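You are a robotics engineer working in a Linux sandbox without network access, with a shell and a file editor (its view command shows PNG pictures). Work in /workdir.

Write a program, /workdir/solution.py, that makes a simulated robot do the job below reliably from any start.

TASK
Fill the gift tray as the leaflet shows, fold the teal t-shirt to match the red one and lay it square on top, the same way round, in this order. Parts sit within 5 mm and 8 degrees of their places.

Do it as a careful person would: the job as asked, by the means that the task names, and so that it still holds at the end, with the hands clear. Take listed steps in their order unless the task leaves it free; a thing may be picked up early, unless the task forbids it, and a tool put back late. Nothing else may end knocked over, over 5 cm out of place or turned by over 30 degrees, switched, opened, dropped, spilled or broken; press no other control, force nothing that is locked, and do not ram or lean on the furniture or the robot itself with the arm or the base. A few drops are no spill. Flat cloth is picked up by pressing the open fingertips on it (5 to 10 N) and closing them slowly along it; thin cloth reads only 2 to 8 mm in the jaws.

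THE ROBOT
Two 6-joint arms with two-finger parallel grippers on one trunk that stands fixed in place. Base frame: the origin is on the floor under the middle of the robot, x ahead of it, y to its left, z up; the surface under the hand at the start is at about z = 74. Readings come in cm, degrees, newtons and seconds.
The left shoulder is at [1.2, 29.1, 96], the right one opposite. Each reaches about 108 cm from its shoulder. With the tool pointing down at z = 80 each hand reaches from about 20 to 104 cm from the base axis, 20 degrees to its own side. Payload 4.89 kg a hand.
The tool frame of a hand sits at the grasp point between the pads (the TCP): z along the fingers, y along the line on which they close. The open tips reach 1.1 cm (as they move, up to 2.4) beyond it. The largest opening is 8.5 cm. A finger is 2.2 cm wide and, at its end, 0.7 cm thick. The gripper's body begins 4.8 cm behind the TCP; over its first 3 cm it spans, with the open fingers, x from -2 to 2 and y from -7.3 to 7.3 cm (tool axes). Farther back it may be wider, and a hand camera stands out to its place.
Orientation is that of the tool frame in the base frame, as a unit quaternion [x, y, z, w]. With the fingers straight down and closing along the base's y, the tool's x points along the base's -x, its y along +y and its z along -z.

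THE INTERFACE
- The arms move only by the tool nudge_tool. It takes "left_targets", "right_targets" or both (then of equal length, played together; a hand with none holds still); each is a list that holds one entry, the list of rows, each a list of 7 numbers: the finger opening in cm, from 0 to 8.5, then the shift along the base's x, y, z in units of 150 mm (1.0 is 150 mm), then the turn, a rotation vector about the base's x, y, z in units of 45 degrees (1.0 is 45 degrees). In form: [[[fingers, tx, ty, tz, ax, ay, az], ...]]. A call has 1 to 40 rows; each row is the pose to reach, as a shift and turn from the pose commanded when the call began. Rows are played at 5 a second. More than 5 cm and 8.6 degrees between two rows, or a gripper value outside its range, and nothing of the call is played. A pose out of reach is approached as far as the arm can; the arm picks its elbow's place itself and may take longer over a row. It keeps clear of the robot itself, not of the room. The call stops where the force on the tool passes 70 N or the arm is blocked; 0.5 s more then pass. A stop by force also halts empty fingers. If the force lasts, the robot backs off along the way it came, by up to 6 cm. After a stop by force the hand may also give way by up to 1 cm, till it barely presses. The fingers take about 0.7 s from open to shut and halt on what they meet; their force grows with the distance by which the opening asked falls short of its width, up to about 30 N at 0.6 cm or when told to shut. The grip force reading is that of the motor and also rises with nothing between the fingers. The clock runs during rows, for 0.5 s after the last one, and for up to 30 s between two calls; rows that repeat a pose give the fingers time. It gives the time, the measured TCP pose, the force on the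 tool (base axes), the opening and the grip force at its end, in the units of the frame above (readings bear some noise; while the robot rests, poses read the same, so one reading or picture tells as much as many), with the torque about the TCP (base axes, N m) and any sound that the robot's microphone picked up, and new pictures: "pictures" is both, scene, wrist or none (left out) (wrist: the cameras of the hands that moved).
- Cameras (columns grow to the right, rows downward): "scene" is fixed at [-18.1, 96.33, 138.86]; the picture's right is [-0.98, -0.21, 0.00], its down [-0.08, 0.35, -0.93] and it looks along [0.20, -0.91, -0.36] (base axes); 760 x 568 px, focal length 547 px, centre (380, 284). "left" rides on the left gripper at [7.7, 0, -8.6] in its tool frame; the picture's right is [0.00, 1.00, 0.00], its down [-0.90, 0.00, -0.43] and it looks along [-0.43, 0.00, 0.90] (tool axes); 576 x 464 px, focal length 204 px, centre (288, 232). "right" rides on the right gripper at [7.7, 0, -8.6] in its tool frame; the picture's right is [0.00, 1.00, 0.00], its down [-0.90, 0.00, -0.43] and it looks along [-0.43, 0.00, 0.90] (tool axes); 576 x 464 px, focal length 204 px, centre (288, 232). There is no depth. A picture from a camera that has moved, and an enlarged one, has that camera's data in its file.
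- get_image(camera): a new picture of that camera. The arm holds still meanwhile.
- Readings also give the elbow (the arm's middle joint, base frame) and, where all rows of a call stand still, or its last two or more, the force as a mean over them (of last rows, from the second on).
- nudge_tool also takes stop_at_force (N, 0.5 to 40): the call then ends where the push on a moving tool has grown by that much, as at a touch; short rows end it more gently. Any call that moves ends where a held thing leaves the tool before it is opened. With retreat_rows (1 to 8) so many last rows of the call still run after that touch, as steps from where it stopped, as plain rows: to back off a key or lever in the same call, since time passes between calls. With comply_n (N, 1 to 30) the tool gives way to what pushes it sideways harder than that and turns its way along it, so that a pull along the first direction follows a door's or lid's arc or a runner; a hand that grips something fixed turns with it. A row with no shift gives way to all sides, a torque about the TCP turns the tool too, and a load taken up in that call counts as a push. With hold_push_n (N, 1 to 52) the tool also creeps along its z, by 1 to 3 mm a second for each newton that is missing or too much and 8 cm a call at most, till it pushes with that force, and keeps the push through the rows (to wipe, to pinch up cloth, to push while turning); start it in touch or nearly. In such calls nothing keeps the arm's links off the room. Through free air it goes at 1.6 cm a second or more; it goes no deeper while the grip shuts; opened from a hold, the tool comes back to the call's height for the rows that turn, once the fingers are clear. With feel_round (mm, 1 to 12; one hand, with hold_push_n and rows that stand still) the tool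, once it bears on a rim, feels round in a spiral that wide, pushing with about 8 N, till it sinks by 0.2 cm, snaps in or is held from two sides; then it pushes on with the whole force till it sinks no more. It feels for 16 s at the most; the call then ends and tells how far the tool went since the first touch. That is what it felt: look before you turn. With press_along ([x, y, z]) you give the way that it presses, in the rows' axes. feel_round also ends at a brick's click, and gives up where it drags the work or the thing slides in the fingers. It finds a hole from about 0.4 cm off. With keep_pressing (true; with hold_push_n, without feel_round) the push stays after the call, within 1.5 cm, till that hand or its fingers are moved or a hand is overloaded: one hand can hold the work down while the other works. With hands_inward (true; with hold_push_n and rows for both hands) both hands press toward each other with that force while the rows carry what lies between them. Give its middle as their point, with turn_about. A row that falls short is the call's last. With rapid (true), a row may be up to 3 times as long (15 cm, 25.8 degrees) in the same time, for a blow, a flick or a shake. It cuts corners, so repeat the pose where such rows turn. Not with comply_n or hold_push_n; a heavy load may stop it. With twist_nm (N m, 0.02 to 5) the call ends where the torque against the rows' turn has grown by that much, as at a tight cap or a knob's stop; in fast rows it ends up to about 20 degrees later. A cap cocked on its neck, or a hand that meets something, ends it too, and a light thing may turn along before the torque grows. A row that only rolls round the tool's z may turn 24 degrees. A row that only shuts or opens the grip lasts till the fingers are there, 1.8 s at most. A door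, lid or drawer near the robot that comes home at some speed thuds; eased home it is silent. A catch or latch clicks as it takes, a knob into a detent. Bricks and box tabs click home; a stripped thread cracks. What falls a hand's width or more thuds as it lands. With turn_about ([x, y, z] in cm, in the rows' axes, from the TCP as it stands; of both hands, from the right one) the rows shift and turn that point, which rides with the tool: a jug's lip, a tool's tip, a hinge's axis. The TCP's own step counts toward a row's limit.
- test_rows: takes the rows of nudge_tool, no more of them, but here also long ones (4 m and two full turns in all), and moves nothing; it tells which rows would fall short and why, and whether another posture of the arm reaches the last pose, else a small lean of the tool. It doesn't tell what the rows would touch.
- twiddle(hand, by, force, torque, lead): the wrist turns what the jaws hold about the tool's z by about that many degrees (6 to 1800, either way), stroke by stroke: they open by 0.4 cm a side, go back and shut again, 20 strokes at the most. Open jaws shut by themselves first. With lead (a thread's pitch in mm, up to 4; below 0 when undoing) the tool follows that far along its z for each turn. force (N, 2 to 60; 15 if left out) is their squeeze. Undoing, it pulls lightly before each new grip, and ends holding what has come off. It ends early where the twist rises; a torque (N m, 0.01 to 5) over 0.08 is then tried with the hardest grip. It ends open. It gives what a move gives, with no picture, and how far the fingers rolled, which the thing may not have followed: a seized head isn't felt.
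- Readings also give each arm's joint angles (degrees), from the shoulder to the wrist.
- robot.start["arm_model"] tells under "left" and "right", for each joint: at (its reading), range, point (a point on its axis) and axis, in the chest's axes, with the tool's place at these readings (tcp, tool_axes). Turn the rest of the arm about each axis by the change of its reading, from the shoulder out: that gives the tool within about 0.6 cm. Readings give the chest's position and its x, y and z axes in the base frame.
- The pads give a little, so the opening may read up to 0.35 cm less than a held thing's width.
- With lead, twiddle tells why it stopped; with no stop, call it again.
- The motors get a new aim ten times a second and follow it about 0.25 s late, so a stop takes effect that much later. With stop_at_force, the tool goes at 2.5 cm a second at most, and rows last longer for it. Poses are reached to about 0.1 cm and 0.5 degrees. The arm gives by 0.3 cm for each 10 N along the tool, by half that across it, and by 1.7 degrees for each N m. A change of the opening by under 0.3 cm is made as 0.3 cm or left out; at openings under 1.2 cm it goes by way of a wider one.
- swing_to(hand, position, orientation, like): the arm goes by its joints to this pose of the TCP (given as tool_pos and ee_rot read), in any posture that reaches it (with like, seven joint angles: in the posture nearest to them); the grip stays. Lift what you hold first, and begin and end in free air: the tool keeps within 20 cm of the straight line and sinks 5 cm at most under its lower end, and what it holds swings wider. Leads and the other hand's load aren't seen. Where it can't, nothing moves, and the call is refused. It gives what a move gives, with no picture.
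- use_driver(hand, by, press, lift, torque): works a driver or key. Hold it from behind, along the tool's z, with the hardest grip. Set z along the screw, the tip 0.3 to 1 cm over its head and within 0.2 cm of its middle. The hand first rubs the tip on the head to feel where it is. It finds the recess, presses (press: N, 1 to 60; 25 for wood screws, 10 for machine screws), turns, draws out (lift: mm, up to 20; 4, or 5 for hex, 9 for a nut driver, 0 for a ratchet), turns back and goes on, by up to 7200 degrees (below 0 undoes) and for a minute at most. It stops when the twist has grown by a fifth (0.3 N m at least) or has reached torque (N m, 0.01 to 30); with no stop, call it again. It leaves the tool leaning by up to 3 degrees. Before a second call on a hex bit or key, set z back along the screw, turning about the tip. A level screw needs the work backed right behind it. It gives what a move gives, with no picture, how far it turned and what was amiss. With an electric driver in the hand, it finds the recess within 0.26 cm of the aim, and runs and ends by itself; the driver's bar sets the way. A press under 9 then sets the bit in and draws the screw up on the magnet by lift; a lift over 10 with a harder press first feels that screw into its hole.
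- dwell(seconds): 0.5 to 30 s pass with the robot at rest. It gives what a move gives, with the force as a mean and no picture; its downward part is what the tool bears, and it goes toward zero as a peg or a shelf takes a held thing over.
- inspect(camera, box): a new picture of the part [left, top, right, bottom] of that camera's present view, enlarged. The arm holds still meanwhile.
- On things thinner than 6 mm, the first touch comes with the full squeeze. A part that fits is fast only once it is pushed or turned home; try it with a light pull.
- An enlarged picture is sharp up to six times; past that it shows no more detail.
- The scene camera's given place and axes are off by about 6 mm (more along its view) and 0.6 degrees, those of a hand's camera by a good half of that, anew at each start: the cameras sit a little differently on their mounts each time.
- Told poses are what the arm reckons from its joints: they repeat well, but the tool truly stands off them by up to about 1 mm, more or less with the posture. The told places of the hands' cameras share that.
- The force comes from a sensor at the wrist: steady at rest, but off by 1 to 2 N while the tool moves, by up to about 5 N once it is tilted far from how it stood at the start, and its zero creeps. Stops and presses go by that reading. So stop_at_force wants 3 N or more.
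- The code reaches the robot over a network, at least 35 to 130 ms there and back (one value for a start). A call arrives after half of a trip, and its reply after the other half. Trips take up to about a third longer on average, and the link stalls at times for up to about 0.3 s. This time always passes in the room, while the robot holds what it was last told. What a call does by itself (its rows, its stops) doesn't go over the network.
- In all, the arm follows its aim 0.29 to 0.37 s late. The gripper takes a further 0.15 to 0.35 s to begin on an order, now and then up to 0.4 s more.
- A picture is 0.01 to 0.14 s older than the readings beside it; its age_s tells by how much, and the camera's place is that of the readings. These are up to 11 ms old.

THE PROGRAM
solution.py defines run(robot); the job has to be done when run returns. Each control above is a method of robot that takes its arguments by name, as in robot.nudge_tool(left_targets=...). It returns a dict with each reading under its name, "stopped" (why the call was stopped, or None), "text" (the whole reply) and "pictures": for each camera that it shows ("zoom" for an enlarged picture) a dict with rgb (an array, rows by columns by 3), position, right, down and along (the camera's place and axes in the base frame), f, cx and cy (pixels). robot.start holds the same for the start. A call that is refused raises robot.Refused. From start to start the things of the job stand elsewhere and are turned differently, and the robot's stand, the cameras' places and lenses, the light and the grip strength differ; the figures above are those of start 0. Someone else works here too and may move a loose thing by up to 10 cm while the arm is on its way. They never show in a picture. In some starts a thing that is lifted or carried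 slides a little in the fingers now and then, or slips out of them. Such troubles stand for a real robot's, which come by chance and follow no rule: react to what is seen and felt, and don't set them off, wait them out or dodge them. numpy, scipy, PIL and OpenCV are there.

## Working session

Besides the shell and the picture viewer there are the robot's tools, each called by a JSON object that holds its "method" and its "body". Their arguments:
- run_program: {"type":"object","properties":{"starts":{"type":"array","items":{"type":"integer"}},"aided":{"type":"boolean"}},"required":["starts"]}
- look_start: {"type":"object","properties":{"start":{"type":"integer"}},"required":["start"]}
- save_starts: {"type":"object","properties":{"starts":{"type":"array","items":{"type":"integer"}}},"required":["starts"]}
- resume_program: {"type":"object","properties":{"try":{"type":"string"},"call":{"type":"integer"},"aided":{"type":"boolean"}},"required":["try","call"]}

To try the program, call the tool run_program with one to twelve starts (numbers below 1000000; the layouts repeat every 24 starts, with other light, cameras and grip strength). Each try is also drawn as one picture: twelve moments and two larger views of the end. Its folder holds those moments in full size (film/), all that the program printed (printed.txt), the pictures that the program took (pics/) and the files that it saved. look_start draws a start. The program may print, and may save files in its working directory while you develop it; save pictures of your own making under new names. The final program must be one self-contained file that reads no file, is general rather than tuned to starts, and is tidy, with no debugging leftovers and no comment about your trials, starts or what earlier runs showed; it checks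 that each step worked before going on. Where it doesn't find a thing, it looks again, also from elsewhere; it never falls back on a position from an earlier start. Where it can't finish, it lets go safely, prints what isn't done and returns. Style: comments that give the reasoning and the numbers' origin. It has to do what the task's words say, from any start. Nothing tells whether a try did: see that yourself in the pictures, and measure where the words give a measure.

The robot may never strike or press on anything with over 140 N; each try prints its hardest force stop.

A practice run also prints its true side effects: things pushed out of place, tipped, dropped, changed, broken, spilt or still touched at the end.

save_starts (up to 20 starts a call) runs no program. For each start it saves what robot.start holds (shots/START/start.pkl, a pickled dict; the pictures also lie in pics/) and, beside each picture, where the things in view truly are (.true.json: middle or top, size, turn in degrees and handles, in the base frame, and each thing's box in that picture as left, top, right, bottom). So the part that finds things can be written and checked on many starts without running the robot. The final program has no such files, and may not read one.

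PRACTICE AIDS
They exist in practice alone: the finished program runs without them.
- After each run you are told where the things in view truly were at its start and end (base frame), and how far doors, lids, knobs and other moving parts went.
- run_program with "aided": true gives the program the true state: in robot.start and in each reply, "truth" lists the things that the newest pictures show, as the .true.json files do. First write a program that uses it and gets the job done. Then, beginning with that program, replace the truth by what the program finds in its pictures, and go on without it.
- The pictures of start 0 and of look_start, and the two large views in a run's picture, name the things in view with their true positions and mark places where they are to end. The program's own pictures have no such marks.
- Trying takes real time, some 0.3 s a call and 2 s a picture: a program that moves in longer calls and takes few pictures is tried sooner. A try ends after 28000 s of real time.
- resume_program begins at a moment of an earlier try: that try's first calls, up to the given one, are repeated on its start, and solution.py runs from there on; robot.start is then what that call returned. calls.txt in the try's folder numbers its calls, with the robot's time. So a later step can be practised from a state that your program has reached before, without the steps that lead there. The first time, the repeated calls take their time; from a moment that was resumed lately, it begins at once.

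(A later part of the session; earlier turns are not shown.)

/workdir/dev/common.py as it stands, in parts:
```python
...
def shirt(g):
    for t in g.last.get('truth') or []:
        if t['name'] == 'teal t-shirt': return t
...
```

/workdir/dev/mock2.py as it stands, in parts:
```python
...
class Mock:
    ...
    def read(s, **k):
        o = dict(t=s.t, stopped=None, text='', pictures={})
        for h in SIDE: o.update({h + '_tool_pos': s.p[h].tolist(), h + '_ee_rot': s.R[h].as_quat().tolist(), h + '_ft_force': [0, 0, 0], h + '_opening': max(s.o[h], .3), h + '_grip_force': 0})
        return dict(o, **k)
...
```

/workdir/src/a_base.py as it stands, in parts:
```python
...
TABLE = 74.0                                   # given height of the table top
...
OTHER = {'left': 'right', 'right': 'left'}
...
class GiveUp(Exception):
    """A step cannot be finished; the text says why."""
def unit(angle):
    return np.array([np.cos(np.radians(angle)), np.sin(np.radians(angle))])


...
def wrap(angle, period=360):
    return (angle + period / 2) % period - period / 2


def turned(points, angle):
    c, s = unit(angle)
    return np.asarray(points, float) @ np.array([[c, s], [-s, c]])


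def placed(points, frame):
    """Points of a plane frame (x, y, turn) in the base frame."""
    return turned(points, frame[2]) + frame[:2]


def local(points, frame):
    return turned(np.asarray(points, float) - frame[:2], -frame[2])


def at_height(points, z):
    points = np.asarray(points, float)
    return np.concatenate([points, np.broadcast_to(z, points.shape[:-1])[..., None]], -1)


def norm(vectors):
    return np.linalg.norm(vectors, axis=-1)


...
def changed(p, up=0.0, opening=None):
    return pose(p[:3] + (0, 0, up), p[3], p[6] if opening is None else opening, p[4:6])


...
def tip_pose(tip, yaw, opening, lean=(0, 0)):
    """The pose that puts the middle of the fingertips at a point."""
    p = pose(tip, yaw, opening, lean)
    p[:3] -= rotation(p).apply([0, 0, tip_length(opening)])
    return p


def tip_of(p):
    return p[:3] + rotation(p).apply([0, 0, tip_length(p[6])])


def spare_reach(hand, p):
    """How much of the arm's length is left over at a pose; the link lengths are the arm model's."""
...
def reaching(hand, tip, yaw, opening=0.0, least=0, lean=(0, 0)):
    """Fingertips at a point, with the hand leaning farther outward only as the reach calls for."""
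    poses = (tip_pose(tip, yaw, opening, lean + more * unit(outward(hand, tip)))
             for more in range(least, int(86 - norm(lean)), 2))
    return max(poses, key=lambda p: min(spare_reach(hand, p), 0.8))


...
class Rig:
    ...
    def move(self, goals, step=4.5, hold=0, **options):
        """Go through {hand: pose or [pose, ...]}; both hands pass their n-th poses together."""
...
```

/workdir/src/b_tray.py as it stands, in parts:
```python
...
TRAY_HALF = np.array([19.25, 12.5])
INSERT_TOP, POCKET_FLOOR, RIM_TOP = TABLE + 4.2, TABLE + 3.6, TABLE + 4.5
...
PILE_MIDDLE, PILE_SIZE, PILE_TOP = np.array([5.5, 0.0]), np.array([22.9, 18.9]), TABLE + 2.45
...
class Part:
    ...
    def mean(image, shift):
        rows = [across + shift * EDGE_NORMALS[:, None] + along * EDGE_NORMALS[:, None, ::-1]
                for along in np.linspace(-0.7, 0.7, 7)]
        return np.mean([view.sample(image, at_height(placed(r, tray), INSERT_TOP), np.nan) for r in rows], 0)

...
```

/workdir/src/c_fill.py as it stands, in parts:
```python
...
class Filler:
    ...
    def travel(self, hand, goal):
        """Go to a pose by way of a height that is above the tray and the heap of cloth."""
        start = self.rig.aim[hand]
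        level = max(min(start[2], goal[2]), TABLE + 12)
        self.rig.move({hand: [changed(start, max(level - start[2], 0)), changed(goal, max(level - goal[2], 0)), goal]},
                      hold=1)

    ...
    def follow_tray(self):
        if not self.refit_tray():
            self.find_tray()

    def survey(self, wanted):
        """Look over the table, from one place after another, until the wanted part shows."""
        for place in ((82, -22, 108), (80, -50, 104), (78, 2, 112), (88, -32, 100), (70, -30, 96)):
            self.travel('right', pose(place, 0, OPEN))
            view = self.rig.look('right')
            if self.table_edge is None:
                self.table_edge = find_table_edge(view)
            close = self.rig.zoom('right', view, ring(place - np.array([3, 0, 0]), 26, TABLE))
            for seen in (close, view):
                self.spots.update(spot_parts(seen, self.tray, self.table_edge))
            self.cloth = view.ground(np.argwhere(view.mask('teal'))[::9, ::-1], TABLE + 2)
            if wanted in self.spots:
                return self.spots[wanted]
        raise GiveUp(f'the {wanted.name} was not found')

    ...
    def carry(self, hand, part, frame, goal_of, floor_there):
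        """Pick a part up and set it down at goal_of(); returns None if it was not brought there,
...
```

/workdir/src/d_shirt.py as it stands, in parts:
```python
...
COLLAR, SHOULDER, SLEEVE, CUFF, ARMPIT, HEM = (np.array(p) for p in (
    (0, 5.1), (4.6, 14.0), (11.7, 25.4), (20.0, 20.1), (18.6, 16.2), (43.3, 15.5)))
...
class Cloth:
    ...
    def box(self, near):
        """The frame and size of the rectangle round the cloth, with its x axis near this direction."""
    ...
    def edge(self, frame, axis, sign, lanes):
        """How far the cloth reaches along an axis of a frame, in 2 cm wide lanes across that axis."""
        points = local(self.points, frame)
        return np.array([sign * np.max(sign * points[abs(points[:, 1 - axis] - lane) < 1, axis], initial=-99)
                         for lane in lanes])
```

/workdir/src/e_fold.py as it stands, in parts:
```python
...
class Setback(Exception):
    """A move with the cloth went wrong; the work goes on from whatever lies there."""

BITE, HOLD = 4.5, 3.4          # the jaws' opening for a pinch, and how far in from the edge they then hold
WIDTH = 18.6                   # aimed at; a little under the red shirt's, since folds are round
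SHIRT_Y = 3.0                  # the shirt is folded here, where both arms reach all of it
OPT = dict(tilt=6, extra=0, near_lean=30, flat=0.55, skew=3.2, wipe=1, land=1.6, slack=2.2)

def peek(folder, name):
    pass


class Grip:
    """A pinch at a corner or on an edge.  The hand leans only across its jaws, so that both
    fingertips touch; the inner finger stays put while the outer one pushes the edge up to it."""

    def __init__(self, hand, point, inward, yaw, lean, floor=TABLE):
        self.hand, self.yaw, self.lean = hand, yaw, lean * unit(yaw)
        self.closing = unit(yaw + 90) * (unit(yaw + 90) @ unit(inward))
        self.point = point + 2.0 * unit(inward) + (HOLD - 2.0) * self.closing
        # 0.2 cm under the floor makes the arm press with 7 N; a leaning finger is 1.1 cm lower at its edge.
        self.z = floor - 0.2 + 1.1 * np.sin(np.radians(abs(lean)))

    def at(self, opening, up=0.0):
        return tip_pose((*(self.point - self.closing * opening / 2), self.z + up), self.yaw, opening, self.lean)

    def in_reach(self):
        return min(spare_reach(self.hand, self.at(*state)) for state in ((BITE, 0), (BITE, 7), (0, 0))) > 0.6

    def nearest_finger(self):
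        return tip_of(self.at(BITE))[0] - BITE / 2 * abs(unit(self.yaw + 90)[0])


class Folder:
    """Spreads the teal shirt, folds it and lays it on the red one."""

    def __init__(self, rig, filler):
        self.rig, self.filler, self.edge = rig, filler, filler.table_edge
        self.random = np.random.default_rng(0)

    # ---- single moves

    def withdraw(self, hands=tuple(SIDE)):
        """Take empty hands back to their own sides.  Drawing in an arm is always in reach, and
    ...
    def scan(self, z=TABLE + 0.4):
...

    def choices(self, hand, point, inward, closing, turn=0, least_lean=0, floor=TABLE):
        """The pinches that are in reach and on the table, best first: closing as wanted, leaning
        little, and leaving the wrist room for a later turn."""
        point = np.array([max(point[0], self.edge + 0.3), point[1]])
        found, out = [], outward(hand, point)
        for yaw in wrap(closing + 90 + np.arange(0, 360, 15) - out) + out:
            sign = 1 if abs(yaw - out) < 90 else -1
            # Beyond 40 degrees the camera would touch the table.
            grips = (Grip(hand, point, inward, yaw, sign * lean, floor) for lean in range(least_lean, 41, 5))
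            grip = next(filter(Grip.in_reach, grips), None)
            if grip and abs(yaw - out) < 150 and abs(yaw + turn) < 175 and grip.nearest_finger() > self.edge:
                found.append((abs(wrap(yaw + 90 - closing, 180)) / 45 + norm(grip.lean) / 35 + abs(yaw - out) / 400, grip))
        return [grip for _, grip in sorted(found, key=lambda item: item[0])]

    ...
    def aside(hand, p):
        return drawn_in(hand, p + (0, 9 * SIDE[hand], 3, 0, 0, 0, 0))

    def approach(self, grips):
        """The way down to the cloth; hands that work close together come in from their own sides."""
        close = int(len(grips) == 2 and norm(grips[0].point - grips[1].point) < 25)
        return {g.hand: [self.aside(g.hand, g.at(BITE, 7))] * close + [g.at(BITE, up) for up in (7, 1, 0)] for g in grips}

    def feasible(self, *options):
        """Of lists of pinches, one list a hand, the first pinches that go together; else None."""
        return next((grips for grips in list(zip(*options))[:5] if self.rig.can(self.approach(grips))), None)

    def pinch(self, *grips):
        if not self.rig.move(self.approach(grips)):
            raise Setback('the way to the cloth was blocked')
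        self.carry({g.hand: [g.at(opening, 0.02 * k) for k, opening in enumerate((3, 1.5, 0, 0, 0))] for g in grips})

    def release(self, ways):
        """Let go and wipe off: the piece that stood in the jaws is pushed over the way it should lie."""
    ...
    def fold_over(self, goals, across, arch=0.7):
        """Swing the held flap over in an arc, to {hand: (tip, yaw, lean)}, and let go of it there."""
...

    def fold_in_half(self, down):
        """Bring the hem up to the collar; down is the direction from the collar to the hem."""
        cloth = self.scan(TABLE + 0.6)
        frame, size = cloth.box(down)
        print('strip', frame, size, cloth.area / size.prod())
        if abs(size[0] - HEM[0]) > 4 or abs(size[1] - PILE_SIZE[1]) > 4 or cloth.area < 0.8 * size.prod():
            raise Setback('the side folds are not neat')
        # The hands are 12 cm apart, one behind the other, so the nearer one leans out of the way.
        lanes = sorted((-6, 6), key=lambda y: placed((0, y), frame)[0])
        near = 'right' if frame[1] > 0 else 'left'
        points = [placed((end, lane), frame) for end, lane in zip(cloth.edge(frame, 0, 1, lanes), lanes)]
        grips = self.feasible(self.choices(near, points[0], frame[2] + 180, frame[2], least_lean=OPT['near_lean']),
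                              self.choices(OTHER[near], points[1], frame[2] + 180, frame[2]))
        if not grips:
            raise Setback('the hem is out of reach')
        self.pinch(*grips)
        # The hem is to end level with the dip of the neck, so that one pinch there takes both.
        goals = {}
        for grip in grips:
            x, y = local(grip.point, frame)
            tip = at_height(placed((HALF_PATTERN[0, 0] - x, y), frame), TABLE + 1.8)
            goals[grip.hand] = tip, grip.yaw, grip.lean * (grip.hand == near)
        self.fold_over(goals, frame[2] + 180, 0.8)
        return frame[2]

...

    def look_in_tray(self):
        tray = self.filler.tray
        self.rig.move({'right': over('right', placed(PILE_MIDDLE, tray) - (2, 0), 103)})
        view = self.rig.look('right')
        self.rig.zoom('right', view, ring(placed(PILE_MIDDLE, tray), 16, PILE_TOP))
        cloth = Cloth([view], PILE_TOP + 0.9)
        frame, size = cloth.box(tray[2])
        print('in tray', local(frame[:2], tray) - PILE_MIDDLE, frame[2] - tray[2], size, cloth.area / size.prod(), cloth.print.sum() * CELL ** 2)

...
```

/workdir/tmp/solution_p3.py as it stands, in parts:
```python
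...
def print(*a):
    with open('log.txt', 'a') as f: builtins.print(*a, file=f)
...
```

View /workdir/tmp/m.png

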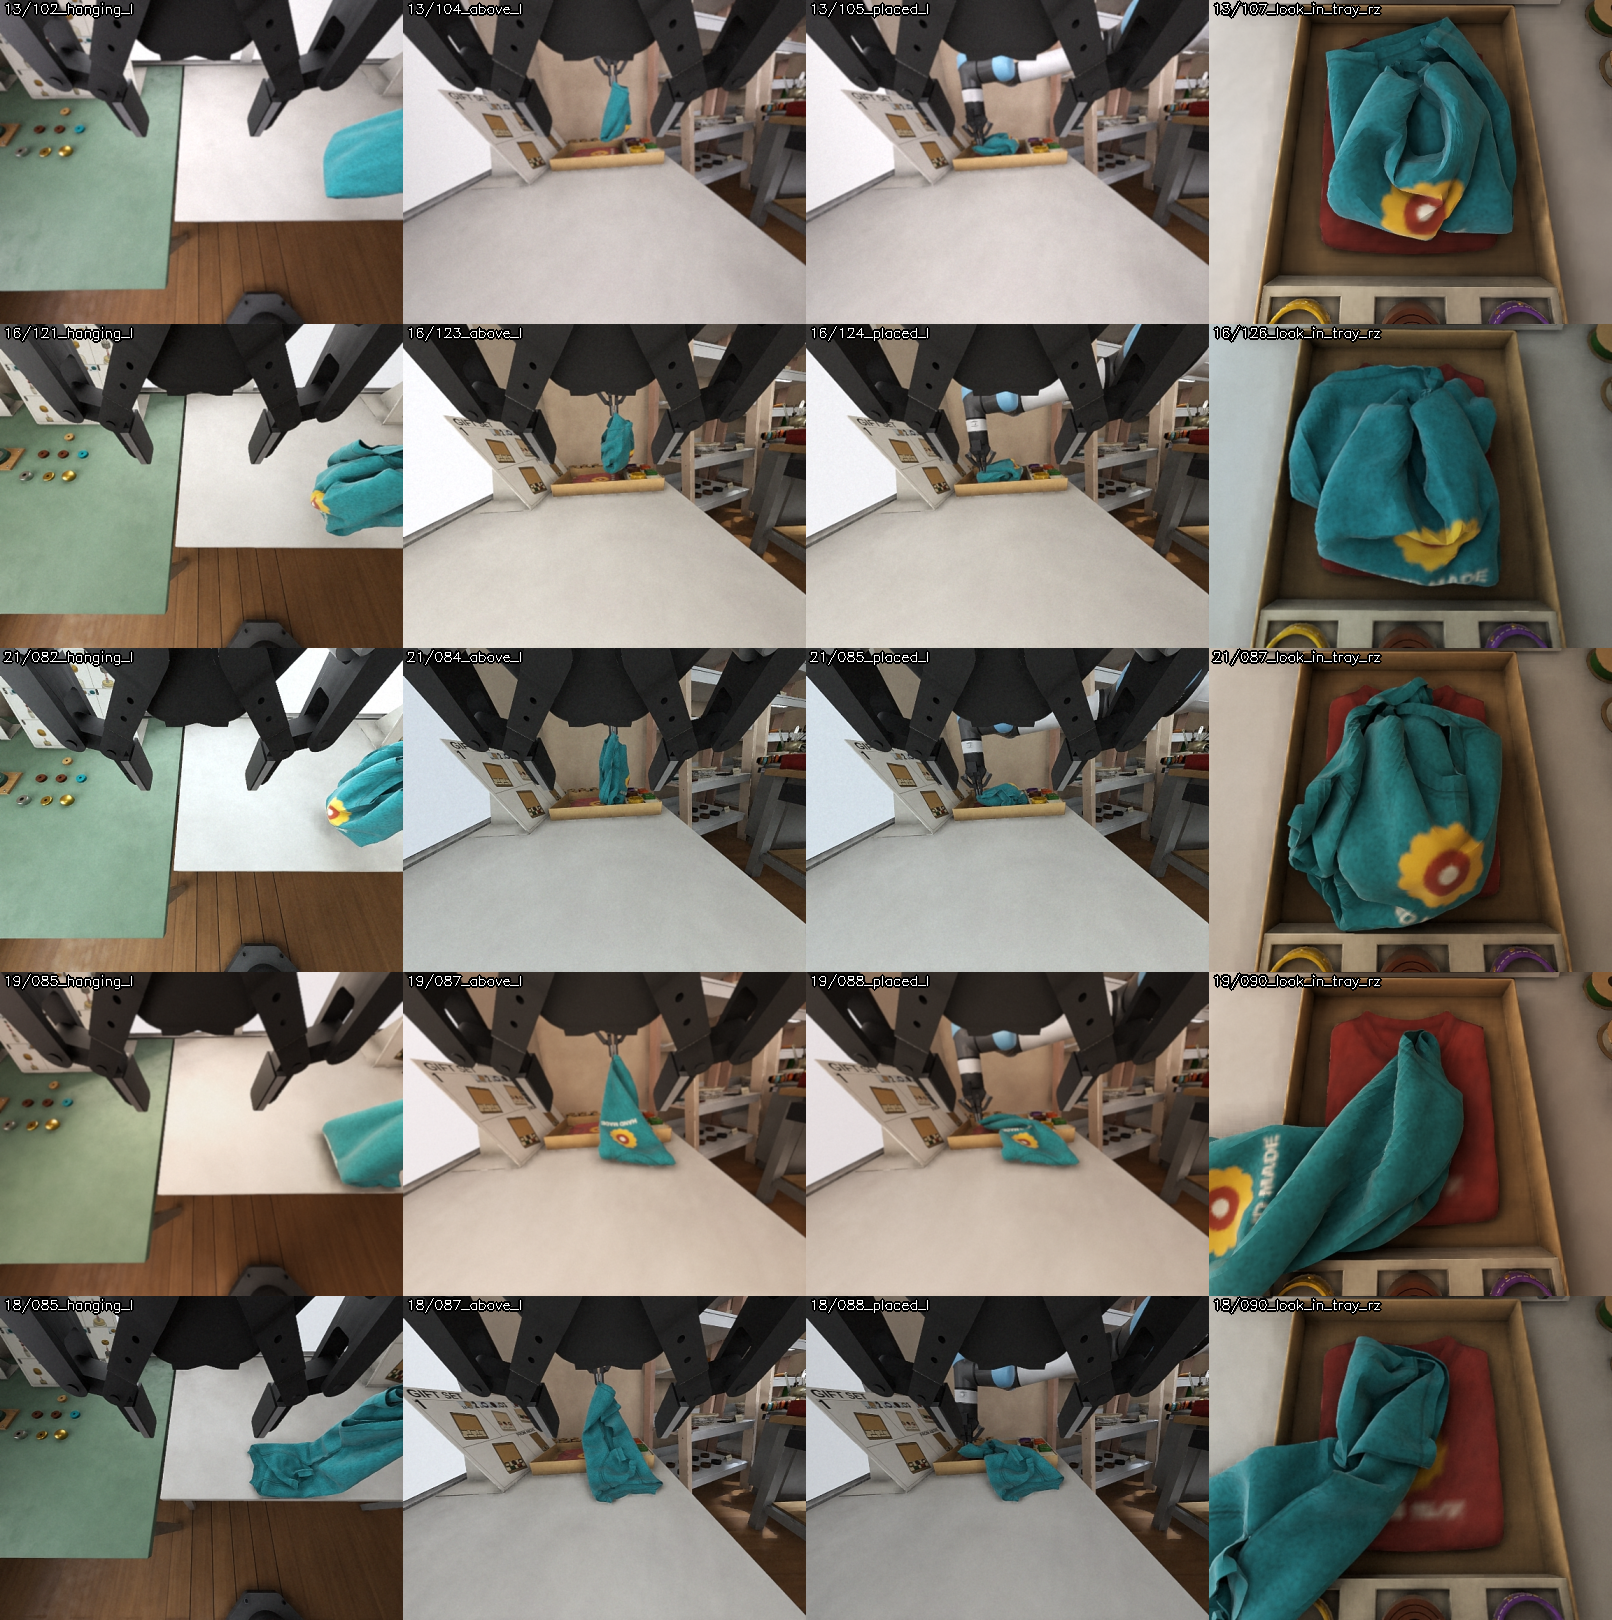

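```bash
cd /workdir
grep -n "^strip" -B6 runs/018_start19/log.txt | cut -c1-120; grep FILLED runs/018_start19/log.txt; sed -n 188,192p runs/018_start19/calls.txt
python3 - <<'E'
s=open('/workdir/src/c_fill.py').read()
s=s.replace('''    def survey(self, wanted):''','''    def slide_tray(self, goal):
        """Draw the tray over the table by its left wall, until it stands at the frame goal."""
        def at(frame, z, opening):
            return tip_pose((*placed((0, TRAY_HALF[1]), frame), z), frame[2], opening)

        rig, low = self.rig, RIM_TOP - 1.8
        for _ in range(5):
            self.follow_tray()
            if norm(self.tray[:2] - goal[:2]) < 1 and abs(self.tray[2] - goal[2]) < 3:
                return
            self.travel('right', at(self.tray, RIM_TOP + 1.5, 1.8))
            if rig.move({'right': at(self.tray, low, 1.8)}, step=0.5, stop_at_force=5):
                rig.move({'right': at(self.tray, low, 0)}, hold=1)
                # The leaflet stands close behind the tray's place, so the way bows towards the robot.
                bend = (3 * max(self.tray, goal, key=lambda f: f[0]) + min(self.tray, goal, key=lambda f: f[0])) / 4
                bend[0] = (self.tray[0] + goal[0]) / 2
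                rig.move({'right': [at(frame, low, 0) for frame in (bend, goal)]}, step=2.5, hold=1)
                self.tray = np.array([*placed((0, -TRAY_HALF[1]), rig.aim['right'][[0, 1, 3]]), rig.aim['right'][3]])
                rig.move({'right': changed(rig.aim['right'], opening=1.8)}, hold=1)
            rig.move({'right': changed(rig.aim['right'], 6)})
        raise GiveUp('the tray could not be moved')

    def survey(self, wanted):''')
open('/workdir/src/c_fill.py','w').write(s)

s=open('/workdir/src/e_fold.py').read()
a=s.index('class Grip:'); b=s.index('class Folder:')
s=s[:a]+'''class Grip:
    """A pinch at a corner or on an edge.  The hand leans only across its jaws, so that both
    fingertips touch; the inner finger stays put while the outer one pushes the edge up to it."""

    def __init__(self, hand, point, inward, yaw, lean, floor=TABLE, bite=BITE, tilt=0):
        self.hand, self.yaw, self.bite, self.tilt = hand, yaw, bite, tilt
        self.closing = unit(yaw + 90) * (unit(yaw + 90) @ unit(inward))
        self.point = point + 2.0 * unit(inward) + (bite - OUTSIDE - 2.0) * self.closing
        # On several layers a tilt brings the outer finger down to the table, so that it takes them all.
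        self.lean = lean * unit(yaw) + tilt * self.closing
        # 0.2 cm under the floor makes the arm press with 7 N; a leaning finger is 1.1 cm lower at its edge.
        self.z = floor - 0.2 + 1.1 * np.sin(np.radians(abs(lean)))

    def at(self, opening, up=0.0):
        z = self.z + up + opening / 2 * np.sin(np.radians(self.tilt))
        return tip_pose((*(self.point - self.closing * opening / 2), z), self.yaw, opening, self.lean)

    def in_reach(self):
        return min(spare_reach(self.hand, self.at(*state)) for state in ((self.bite, 0), (self.bite, 7), (0, 0))) > 0.6

    def nearest_finger(self):
        return tip_of(self.at(self.bite))[0] - self.bite / 2 * abs(unit(self.yaw + 90)[0])


'''+s[b:]
s=s.replace("BITE, HOLD = 4.5, 3.4          # the jaws' opening for a pinch, and how far in from the edge they then hold","BITE, OUTSIDE = 4.5, 1.1       # the jaws' opening for a pinch, and how much of it lies beyond the edge")
s=s.replace("least_lean=0, floor=TABLE):","least_lean=0, **kind):").replace("sign * lean, floor) for","sign * lean, **kind) for")
s=s.replace("[self.aside(g.hand, g.at(BITE, 7))] * close + [g.at(BITE, up) for up in (7, 1, 0)] for g in grips}","[self.aside(g.hand, g.at(g.bite, 7))] * close + [g.at(g.bite, up) for up in (7, 1, 0)]\n                for g in grips}")
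s=s.replace("""self.carry({g.hand: [g.at(opening, 0.02 * k) for k, opening in enumerate((3, 1.5, 0, 0, 0))] for g in grips})""","""self.carry({g.hand: [g.at(opening, 0.02 * k) for k, opening in enumerate([*np.arange(g.bite - 1.5, 0, -1.5), 0, 0, 0])]
                    for g in grips})""")
a=s.index('    def fold_in_half(self'); b=s.index('    def look_in_tray(self')
s=s[:a]+'''    def end_grips(self, cloth, frame, size, end, near, **kind):
        """Two pinches on one end of a folded shirt that lies across the robot's front: (near, far).
        The hands stand one behind the other, so the nearer one leans out of the way."""
        lanes = sorted(np.array([-1, 1]) * max(size[1] / 2 - 2.6, 6), key=lambda y: placed((0, y), frame)[0])
        points = [placed(p, frame) for p in zip(cloth.edge(frame, 0, end, lanes), lanes)]
        for lean in (30, 40):
            grips = self.feasible(*(self.choices(hand, point, frame[2] + 90 + 90 * end, frame[2], least_lean=least, **kind)[:2]
                                    for hand, point, least in zip((near, OTHER[near]), points, (lean, 0))))
            if grips:
                return grips
        raise Setback('the end of the shirt is out of reach')

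    def fold_in_half(self, down):
        """Bring the hem up to the collar; down is the direction from the collar to the hem."""
        cloth = self.scan(TABLE + 0.6)
        frame, size = cloth.box(down)
        print('strip', frame, size, cloth.area / size.prod())
        if abs(size[0] - HEM[0]) > 4 or abs(size[1] - PILE_SIZE[1]) > 4 or cloth.area < 0.8 * size.prod():
            raise Setback('the side folds are not neat')
        grips = self.end_grips(cloth, frame, size, 1, 'right' if frame[1] > -5 else 'left')
        self.pinch(*grips)
        holds = {g: local(g.point, frame) for g in grips}
        if unit(down)[1] > 0:                  # the parcel is to leave room for the tray
            frame[:2] += unit(frame[2]) * max(FREE_Y + size[0] / 2 - frame[1], 0)
            self.carry({g.hand: [changed(g.at(0), 1), reaching(g.hand, at_height(placed(hold, frame), TABLE + 1.5), g.yaw, lean=g.lean)]
                        for g, hold in holds.items()}, step=3)
        # The hem is to end just short of the shoulders, so that one pinch there takes both.
        self.fold_over({g.hand: (at_height(placed((OPT['short'] - x, y), frame), TABLE + 1.8), g.yaw, g.lean * (g is grips[0]))
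                        for g, (x, y) in holds.items()}, frame[2] + 180, 0.8)
        return frame[2]

    def put_in_tray(self, down):
        """Lift the face-down parcel by its open end and turn it over onto the red shirt."""
        cloth = self.scan(TABLE + 0.9)
        frame, size = cloth.box(down)
        print('parcel', frame, size, cloth.area / size.prod())
        if abs(size - PILE_SIZE).max() > 4.5 or cloth.area < 0.75 * size.prod():
            raise Setback('the last fold is not neat')
        self.filler.slide_tray(np.array([self.edge + TRAY_HALF[0] - 4, cloth.points[:, 1].min() - TRAY_HALF[1] - 5, 0]))
        tray, end = self.filler.tray, OPT['end']
        turn = wrap(tray[2] - frame[2])
        grips = self.end_grips(cloth, frame, size, end, 'right' if turn > 0 else 'left', bite=OPT['bite'], tilt=OPT['ptilt'])
        holds = {g: local(g.point, frame) for g in grips}
        length = size[0] / 2 + np.mean([end * x for x, _ in holds.values()])
        self.pinch(*grips)

        def pair(base, x, z, share):
            """Both hands at x of a frame, having made this share of their turn."""
            return [reaching(g.hand, (*placed((x, y), base), z), g.yaw + share * turn, lean=turned(g.lean, share * turn))
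                    for g, (_, y) in holds.items()]

        def go(pairs, **options):
            self.carry({g.hand: path for g, path in zip(grips, zip(*pairs))}, step=3.5, **options)

        heel, high = -end * (size[0] / 2 - 1.5), RIM_TOP + 3.5 + length
        go([pair(frame, heel + end * length * unit(a)[0], TABLE + 1 + length * unit(a)[1], 0) for a in (10, 25)])
        peek(self, 'lifted')
        go([pair(frame, heel + end * length * unit(a)[0], TABLE + 1 + length * unit(a)[1], 0) for a in (45, 70)] + [pair(frame, heel, high, 0)])
        peek(self, 'hanging')
        # Turned over, the end that was held comes to lie on the other side of the one that hangs.
        last = PILE_MIDDLE[0] - end * (length - size[0] / 2)
        foot = last + end * (length + OPT['drag'])
        start, stop = np.array([*placed((heel, 0), frame), frame[2]]), np.array([*placed((foot, 0), tray), frame[2] + turn])
        go([pair(start + share * (stop - start), 0, high, share) for share in (0.25, 0.5, 0.75, 1)], hold=2)
        peek(self, 'above')
        go([pair(tray, foot + (last - foot) * unit(a)[0], PILE_TOP + OPT['land'] + (length - OPT['slack']) * unit(a)[1], 1)
            for a in (90, 75, 55, 35, 15, 0)])
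        peek(self, 'placed')
        self.release({g.hand: tray[2] + 90 + 90 * end for g in grips})
        self.withdraw()

'''+s[b:]
s=s.replace("SHIRT_Y = 3.0 ","FREE_Y = -3.5                  # the folded shirt lies to the left of this\nSHIRT_Y = 3.0 ")
s=s.replace("wipe=1, land=1.6, slack=2.2)","wipe=1, land=2.0, slack=2.6, short=1.9, end=-1, bite=6.0, ptilt=5, drag=1.0)")
open('/workdir/src/e_fold.py','w').write(s)
E
```

```text
238-#191 t278.0 r1321 release<fold_over<fold_far_side<fold | l [66.5, 22.7, 85.9] F[0.0, -0.4, -0.5] o3.0 g0.0 | r [61.8
239-#192 t280.9 r1327 scan<scan<fold_in_half<fold | l [66.0, 36.2, 106.0] F[-0.3, 0.1, -0.2] o8.52 g0.1 | r [76.8, -3.0,
240-#193 pic 079_scan_r
241-#194 t282.1 r1330 scan<scan<fold_in_half<fold | l [66.0, 36.1, 106.0] F[-0.3, -0.2, -0.2] o8.52 g0.0 | r [80.5, -10.
242-#195 pic 080_scan_r
243-SCAN area 699.5 [([[66.1, 24.6, 75.7], [68.8, 23.7, 76.2], [64.7, -6.1, 76.4], [73.1, -7.4, 75.9]], [70.2, -16.3, 74
244:strip [69.21  4.17 90.41] [43.45 17.27] 0.9319681166521684
FILLED [83.4717608993808, -53.00779548268624, 0.04464594834231301] 59.79999999999997 [0.3919100018541191, -0.04008302153460179, -0.1065948098036614, 0.07549921032277018, -0.40139917743692904, -0.1781730602236201]
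188 270.0 s nudge_tool
189 272.4 s nudge_tool
190 275.2 s nudge_tool
191 278.0 s nudge_tool
192 280.9 s nudge_tool
```

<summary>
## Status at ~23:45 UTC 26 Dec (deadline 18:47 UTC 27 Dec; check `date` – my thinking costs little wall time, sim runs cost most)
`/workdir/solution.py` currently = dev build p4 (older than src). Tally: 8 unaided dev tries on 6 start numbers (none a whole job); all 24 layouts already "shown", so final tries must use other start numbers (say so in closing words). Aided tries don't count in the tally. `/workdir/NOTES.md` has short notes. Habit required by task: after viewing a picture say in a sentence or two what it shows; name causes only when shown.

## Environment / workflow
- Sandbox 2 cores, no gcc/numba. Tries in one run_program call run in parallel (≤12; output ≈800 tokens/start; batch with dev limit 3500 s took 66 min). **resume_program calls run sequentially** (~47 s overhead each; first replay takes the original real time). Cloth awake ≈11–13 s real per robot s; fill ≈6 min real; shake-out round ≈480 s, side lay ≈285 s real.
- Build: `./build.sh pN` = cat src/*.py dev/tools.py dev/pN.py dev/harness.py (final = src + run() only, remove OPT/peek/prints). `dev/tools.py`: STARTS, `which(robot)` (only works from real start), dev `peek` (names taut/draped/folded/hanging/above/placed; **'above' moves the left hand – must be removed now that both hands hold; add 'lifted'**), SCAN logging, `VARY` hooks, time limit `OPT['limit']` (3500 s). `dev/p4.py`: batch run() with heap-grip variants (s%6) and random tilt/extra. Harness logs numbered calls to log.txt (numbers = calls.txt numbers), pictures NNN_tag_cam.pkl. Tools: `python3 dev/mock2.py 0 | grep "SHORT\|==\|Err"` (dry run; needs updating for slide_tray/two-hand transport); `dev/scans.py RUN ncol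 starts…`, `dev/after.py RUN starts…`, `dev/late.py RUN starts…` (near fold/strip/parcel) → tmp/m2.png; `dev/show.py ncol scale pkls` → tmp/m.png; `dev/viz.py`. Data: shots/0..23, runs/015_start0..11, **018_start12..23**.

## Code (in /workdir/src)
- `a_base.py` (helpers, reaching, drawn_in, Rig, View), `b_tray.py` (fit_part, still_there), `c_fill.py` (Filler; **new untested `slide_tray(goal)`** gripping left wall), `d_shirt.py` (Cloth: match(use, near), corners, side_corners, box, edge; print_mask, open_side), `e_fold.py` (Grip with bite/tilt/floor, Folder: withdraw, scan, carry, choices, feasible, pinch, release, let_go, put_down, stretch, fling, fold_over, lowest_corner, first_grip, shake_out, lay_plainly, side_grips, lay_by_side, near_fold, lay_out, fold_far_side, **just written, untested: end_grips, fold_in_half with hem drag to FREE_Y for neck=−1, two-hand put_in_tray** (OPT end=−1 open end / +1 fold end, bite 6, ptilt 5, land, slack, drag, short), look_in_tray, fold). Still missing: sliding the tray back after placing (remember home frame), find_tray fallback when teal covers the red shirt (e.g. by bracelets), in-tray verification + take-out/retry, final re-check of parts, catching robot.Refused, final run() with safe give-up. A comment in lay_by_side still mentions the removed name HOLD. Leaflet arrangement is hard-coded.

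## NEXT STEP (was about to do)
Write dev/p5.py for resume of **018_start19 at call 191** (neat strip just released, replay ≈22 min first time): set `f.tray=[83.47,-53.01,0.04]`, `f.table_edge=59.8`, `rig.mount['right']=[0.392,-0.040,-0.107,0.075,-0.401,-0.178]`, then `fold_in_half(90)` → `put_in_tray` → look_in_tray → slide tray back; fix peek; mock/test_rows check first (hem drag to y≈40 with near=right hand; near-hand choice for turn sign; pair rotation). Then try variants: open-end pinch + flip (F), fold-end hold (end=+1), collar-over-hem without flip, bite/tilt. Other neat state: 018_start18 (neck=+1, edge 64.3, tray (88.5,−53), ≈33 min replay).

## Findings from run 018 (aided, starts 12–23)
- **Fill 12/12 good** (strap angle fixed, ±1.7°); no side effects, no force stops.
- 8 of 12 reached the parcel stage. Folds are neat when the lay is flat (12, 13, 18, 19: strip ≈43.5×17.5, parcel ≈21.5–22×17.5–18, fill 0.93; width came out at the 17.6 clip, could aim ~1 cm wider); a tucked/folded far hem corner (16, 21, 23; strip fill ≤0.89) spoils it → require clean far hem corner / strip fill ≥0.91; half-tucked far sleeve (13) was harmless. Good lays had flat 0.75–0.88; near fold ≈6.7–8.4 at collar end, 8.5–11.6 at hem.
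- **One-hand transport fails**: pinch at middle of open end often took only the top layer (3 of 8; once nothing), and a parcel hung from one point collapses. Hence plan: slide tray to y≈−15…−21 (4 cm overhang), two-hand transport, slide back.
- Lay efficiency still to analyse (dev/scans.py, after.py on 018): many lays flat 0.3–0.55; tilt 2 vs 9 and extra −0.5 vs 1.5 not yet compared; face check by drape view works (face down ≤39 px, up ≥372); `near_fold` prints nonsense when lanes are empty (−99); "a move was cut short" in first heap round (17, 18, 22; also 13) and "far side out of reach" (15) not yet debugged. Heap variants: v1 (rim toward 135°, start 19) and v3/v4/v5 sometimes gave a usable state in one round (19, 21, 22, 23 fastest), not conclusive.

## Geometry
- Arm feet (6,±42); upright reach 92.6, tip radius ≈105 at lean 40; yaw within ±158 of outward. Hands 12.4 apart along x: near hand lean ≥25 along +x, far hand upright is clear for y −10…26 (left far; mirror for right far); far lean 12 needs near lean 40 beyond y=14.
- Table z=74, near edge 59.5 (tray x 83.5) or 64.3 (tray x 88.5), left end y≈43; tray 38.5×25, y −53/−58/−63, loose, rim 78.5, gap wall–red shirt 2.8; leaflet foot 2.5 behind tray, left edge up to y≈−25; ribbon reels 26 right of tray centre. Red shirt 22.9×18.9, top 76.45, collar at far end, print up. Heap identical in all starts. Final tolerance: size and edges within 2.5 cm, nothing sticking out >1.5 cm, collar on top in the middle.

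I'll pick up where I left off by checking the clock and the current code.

```bash
cd /workdir && ls && ls src dev && wc -l src/*.py && cat build.sh
```

```text
build.sh
dev
pics
runs
shots
solution.py
src
start0
tmp
dev:
after.py
common.py
e1.py
e2.py
e3.py
e4.py
e5.py
e6.py
e7.py
harness.py
kin.py
late.py
lib0.py
mock.py
mock2.py
mont.py
p1.py
p2.py
p3.py
p4.py
scans.py
show.py
strap.py
tail.py
tools.py
viz.py

src:
a_base.py
b_tray.py
c_fill.py
d_shirt.py
e_fold.py
  284 src/a_base.py
  218 src/b_tray.py
  240 src/c_fill.py
  164 src/d_shirt.py
  447 src/e_fold.py
 1353 total
#!/bin/sh
cd /workdir; cat src/*.py dev/tools.py dev/$1.py dev/harness.py > solution.py; python3 -c "exec(open('solution.py').read())" && echo built
```

```bash
cd /workdir && cat src/a_base.py
```

```text
"""Fill the gift tray, then fold the teal t-shirt and lay it on the red one.

Lengths are in cm, angles in degrees, places in the base frame.  Everything is
found with the two hand cameras, since the fixed camera is often blocked.
"""
import cv2
import numpy as np
from scipy import ndimage
from scipy.optimize import least_squares
from scipy.spatial import cKDTree
from scipy.spatial.transform import Rotation

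TABLE = 74.0                                   # given height of the table top
SIDE = {'left': 1, 'right': -1}                # sign of y on each hand's side
OTHER = {'left': 'right', 'right': 'left'}
ARM_FOOT = {'left': (6.0, 42.0), 'right': (6.0, -42.0)}   # first joint's axis, from the arm model
UPRIGHT_REACH = 90.0     # the arm model gives 92.6 from that axis with the fingers straight down
OPEN = 8.5
CAMERA_ARM = 7.7         # the camera stands this far behind the fingers of an upright hand


class GiveUp(Exception):
    """A step cannot be finished; the text says why."""


def unit(angle):
    return np.array([np.cos(np.radians(angle)), np.sin(np.radians(angle))])


def bearing(vector):
    return float(np.degrees(np.arctan2(vector[1], vector[0])))


def wrap(angle, period=360):
    return (angle + period / 2) % period - period / 2


def turned(points, angle):
    c, s = unit(angle)
    return np.asarray(points, float) @ np.array([[c, s], [-s, c]])


def placed(points, frame):
    """Points of a plane frame (x, y, turn) in the base frame."""
    return turned(points, frame[2]) + frame[:2]


def local(points, frame):
    return turned(np.asarray(points, float) - frame[:2], -frame[2])


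def at_height(points, z):
    points = np.asarray(points, float)
    return np.concatenate([points, np.broadcast_to(z, points.shape[:-1])[..., None]], -1)


def norm(vectors):
    return np.linalg.norm(vectors, axis=-1)


# ------------------------------------------------------------------ moving

def tip_length(opening):
    """How far the fingertips reach past the TCP: they swing on a linkage (felt on the table)."""
    return float(np.interp(opening, [0, 2, 4, 6, OPEN], [2.45, 2.48, 2.31, 1.93, 1.16]))


def pose(xyz, yaw, opening, lean=(0, 0)):
    """A hand's pose.  At yaw 0 the jaws close along y and the camera is on the robot's side;
    lean is the direction and angle by which the fingers point away from straight down."""
    return np.array([*xyz, yaw, *lean, opening], float)


def leaning(lean):
    return Rotation.from_rotvec([lean[1], -lean[0], 0], degrees=True)


def rotation(p):
    return leaning(p[4:6]) * Rotation.from_euler('z', p[3], degrees=True) * Rotation.from_quat([0, 1, 0, 0])


def changed(p, up=0.0, opening=None):
    return pose(p[:3] + (0, 0, up), p[3], p[6] if opening is None else opening, p[4:6])


def radius(hand, xy):
    return float(norm(np.subtract(xy[:2], ARM_FOOT[hand])))


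def outward(hand, xy):
    return bearing(np.subtract(xy[:2], ARM_FOOT[hand]))


def tip_pose(tip, yaw, opening, lean=(0, 0)):
    """The pose that puts the middle of the fingertips at a point."""
    p = pose(tip, yaw, opening, lean)
    p[:3] -= rotation(p).apply([0, 0, tip_length(opening)])
    return p


def tip_of(p):
    return p[:3] + rotation(p).apply([0, 0, tip_length(p[6])])


def spare_reach(hand, p):
    """How much of the arm's length is left over at a pose; the link lengths are the arm model's."""
    along = rotation(p).apply([0, 0, 1])
    wrist = p[:3] - 24.2 * along - (*ARM_FOOT[hand], 96)
    out = np.sqrt(max(wrist[:2] @ wrist[:2] - 13.3 ** 2, 1))      # the wrist lies beside the arm's plane
    ahead = unit(bearing(wrist) + SIDE[hand] * bearing((out, 13.3)))
    return 81.7 - norm((out, wrist[2]) - 10 * unit(bearing((along[:2] @ ahead, along[2])) + 90))


def reaching(hand, tip, yaw, opening=0.0, least=0, lean=(0, 0)):
    """Fingertips at a point, with the hand leaning farther outward only as the reach calls for."""
    poses = (tip_pose(tip, yaw, opening, lean + more * unit(outward(hand, tip)))
             for more in range(least, int(86 - norm(lean)), 2))
    return max(poses, key=lambda p: min(spare_reach(hand, p), 0.8))


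def drawn_in(hand, p):
    """A pose on the way, moved towards the arm's foot if it is a little too far."""
    return pose(p[:3] - at_height(unit(outward(hand, p)), 0) * 1.2 * max(0.3 - spare_reach(hand, p), 0), p[3], p[6], p[4:6])


class Rig:
    """The robot, driven in absolute poses."""
    MAX_ROWS, MAX_TURN = 40, 8.3               # the interface allows 40 rows of 8.6 degrees

    def __init__(self, robot):
        self.robot, self.now = robot, robot.start
        self.aim = {h: pose((0, 0, 0), 0, OPEN) for h in SIDE}
        self.mount = {h: np.zeros(6) for h in SIDE}      # error of each camera's told place
        for hand in SIDE:
            self.sync(hand)

    def force(self, hand):
        return np.array(self.now[hand + '_ft_force'], float)

    def opening(self, hand):
        return self.now[hand + '_opening']

    def sync(self, hand):
        """Take the measured pose as the commanded one."""
        turn = Rotation.from_quat(self.now[hand + '_ee_rot'])
        along = turn.apply([0, 0, 1])
        lean = unit(bearing(along)) * np.degrees(np.arccos(np.clip(-along[2], -1, 1)))
        yaw = bearing((leaning(lean).inv() * turn).apply([-1, 0, 0]))
        old = self.aim[hand]
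        self.aim[hand] = pose(self.now[hand + '_tool_pos'], old[3] + wrap(yaw - old[3]), old[6], lean)

    def targets(self, rows):
        """{hand: [pose, ...]} as the interface wants it: shifts and turns from the present aim."""
        def row(start, p):
            turn = (rotation(p) * rotation(start).inv()).as_rotvec(degrees=True)
            return [float(np.clip(p[6], 0, OPEN)), *((p[:3] - start[:3]) / 15).tolist(), *(turn / 45).tolist()]

        return {hand + '_targets': [[row(self.aim[hand], p) for p in poses]] for hand, poses in rows.items()}

    def can(self, rows):
        """Whether these poses are in reach with the arms clear of each other."""
        return not any('fall short' in key for key in self.robot.test_rows(**self.targets(rows)))

    def play(self, rows, **options):
        """Play {hand: [pose, ...]}, one pose a row.  False if the motion was cut short."""
        for first in range(0, max(map(len, rows.values())), self.MAX_ROWS):
            chunk = {hand: poses[first:first + self.MAX_ROWS] for hand, poses in rows.items()}
            self.now = self.robot.nudge_tool(**self.targets(chunk), **options)
            short = self.now['stopped'] or any('out of reach' in key for key in self.now)
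            for hand, poses in rows.items():
                before, self.aim[hand] = self.aim[hand], poses[:first + self.MAX_ROWS][-1].copy()
                if short:
                    self.aim[hand][3] = (before[3] + self.aim[hand][3]) / 2
                    self.sync(hand)
            if short:
                return False
        return True

    def move(self, goals, step=4.5, hold=0, **options):
        """Go through {hand: pose or [pose, ...]}; both hands pass their n-th poses together."""
        goals = {h: np.atleast_2d(g) for h, g in goals.items()}
        most = self.MAX_TURN * (3 if options.get('rapid') else 1)
        rows = {h: [self.aim[h]] for h in goals}
        for k in range(max(map(len, goals.values()))):
            ends = {h: g[min(k, len(g) - 1)] for h, g in goals.items()}
            spans = [ends[h] - rows[h][-1] for h in goals]
            count = int(np.ceil(max(max(norm(d[:3]) / step, self.sweep(d) / most, 1) for d in spans)))
            for hand in goals:
                leg = np.linspace(rows[hand][-1], ends[hand], count + 1)[1:]
                leg[:, 6] = ends[hand][6]
                rows[hand] += [drawn_in(hand, p) for p in leg[:-1]] + [leg[-1]]
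        return self.play({h: r[1:] + [r[-1]] * hold for h, r in rows.items()}, **options)

    @staticmethod
    def sweep(span):
        """Upper bound of the turn that a change of yaw and lean makes."""
        return abs(span[3]) + norm(span[4:6])

    def look(self, hand, box=None):
        if norm(self.force(hand)) < 4:         # free and at rest, so the reading is the true aim
            self.sync(hand)
        if box is None:
            return View(self.robot.get_image(camera=hand)['pictures'][hand], self.mount[hand])
        return View(self.robot.inspect(camera=hand, box=box)['pictures']['zoom'], self.mount[hand])

    def zoom(self, hand, view, points):
        """An enlarged picture of the part of a view that holds these points."""
        pixels = view.project(points)
        size = np.array(view.rgb.shape[1::-1])
        half = np.minimum((np.ptp(pixels, axis=0) / size).max(), 1) * size / 2
        middle = np.clip((pixels.min(0) + pixels.max(0)) / 2, half, size - half)
        return self.look(hand, [int(v) for v in (*(middle - half), *(middle + half))])


# ------------------------------------------------------------------ seeing

class View:
    """A picture with its camera, corrected by the camera's mounting error."""

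    def __init__(self, picture, mount):
        self.picture, self.rgb = picture, picture['rgb']
        told = np.column_stack([picture[k] for k in ('right', 'down', 'along')])
        self.place = np.asarray(picture['position']) + told @ mount[:3]
        self.axes = told @ Rotation.from_rotvec(mount[3:], degrees=True).as_matrix()
        self.focal, self.centre = picture['f'], np.array([picture['cx'], picture['cy']]) - 0.5

    def project(self, points):
        seen = (np.asarray(points, float) - self.place) @ self.axes
        return self.centre + self.focal * seen[..., :2] / np.maximum(seen[..., 2:], 0.1)

    def ground(self, pixels, z):
        """Where the rays of these pixels meet the height z."""
        rays = at_height((np.asarray(pixels, float) - self.centre) / self.focal, 1.0) @ self.axes.T
        length = (z - self.place[2]) / np.minimum(rays[..., 2], -0.05)
        return self.place[:2] + rays[..., :2] * length[..., None]

    def sample(self, image, points, outside=0.0):
        """Values of an image of this view at a two-dimensional array of points."""
        pixels = self.project(points).astype(np.float32)
        return cv2.remap(image, pixels[..., 0], pixels[..., 1], cv2.INTER_LINEAR,
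                         borderMode=cv2.BORDER_CONSTANT, borderValue=(outside,) * 4)

    def colours(self):
        """Hue angle, strength and red brightness of each pixel, relative to the grey table.

        Logarithms of channel ratios do not change with shade, and a colour cast only shifts them.
        """
        logs = np.log(cv2.GaussianBlur(self.rgb, (3, 3), 0.6).astype(np.float32) + 4)
        red, blue = logs[..., 0] - logs[..., 1], logs[..., 2] - logs[..., 1]
        grey = np.hypot(red - 0.05, blue + 0.08) < 0.3
        if grey.any():
            grey &= logs[..., 1] >= np.median(logs[..., 1][grey])
            red, blue = red - np.median(red[grey]), blue - np.median(blue[grey])
            logs = logs - np.median(logs[..., 1][grey])
        return np.degrees(np.arctan2(blue, red)), np.hypot(red, blue), logs[..., 0]

    def mask(self, colour, slack=1.0):
        hue, spread, least = COLOURS[colour]
        angle, strength, _ = self.colours()
        return ((abs(wrap(angle - hue)) < spread * slack) & (strength > least / slack)).astype(np.uint8)


# Hue, its spread and least strength, as View.colours measures them on the things themselves.
# Card and floor have a hue of -53 and a strength under 0.48, which the limits leave out.
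# From close by the strap's leather has a bluish sheen, which takes its hue up to -15.
COLOURS = {'yellow': (-76, 15, 0.62), 'purple': (50, 28, 0.3), 'green': (-124, 20, 0.4),
           'rust': (-33, 14, 0.44), 'leather': (-29, 18, 0.42),
           'red': (-3, 14, 0.55), 'teal': (178, 30, 0.45)}


def grid(centre, half, cell):
    """Points of a top view; its rows run along x and its columns along y."""
    xs, ys = (np.arange(-h, h + cell / 2, cell) + c for c, h in zip(centre, np.broadcast_to(half, 2)))
    return np.stack(np.meshgrid(xs, ys, indexing='ij'), -1)


def blobs(mask):
    """The connected patches of a mask, largest first."""
    count, labels, stats, _ = cv2.connectedComponentsWithStats(mask.astype(np.uint8))
    return [labels == k for k in 1 + np.argsort(-stats[1:count, cv2.CC_STAT_AREA])[:12]]


def ring(centre, size, z):
    return at_height(np.array([unit(a) for a in range(0, 360, 30)]) * size + centre[:2], z)
```

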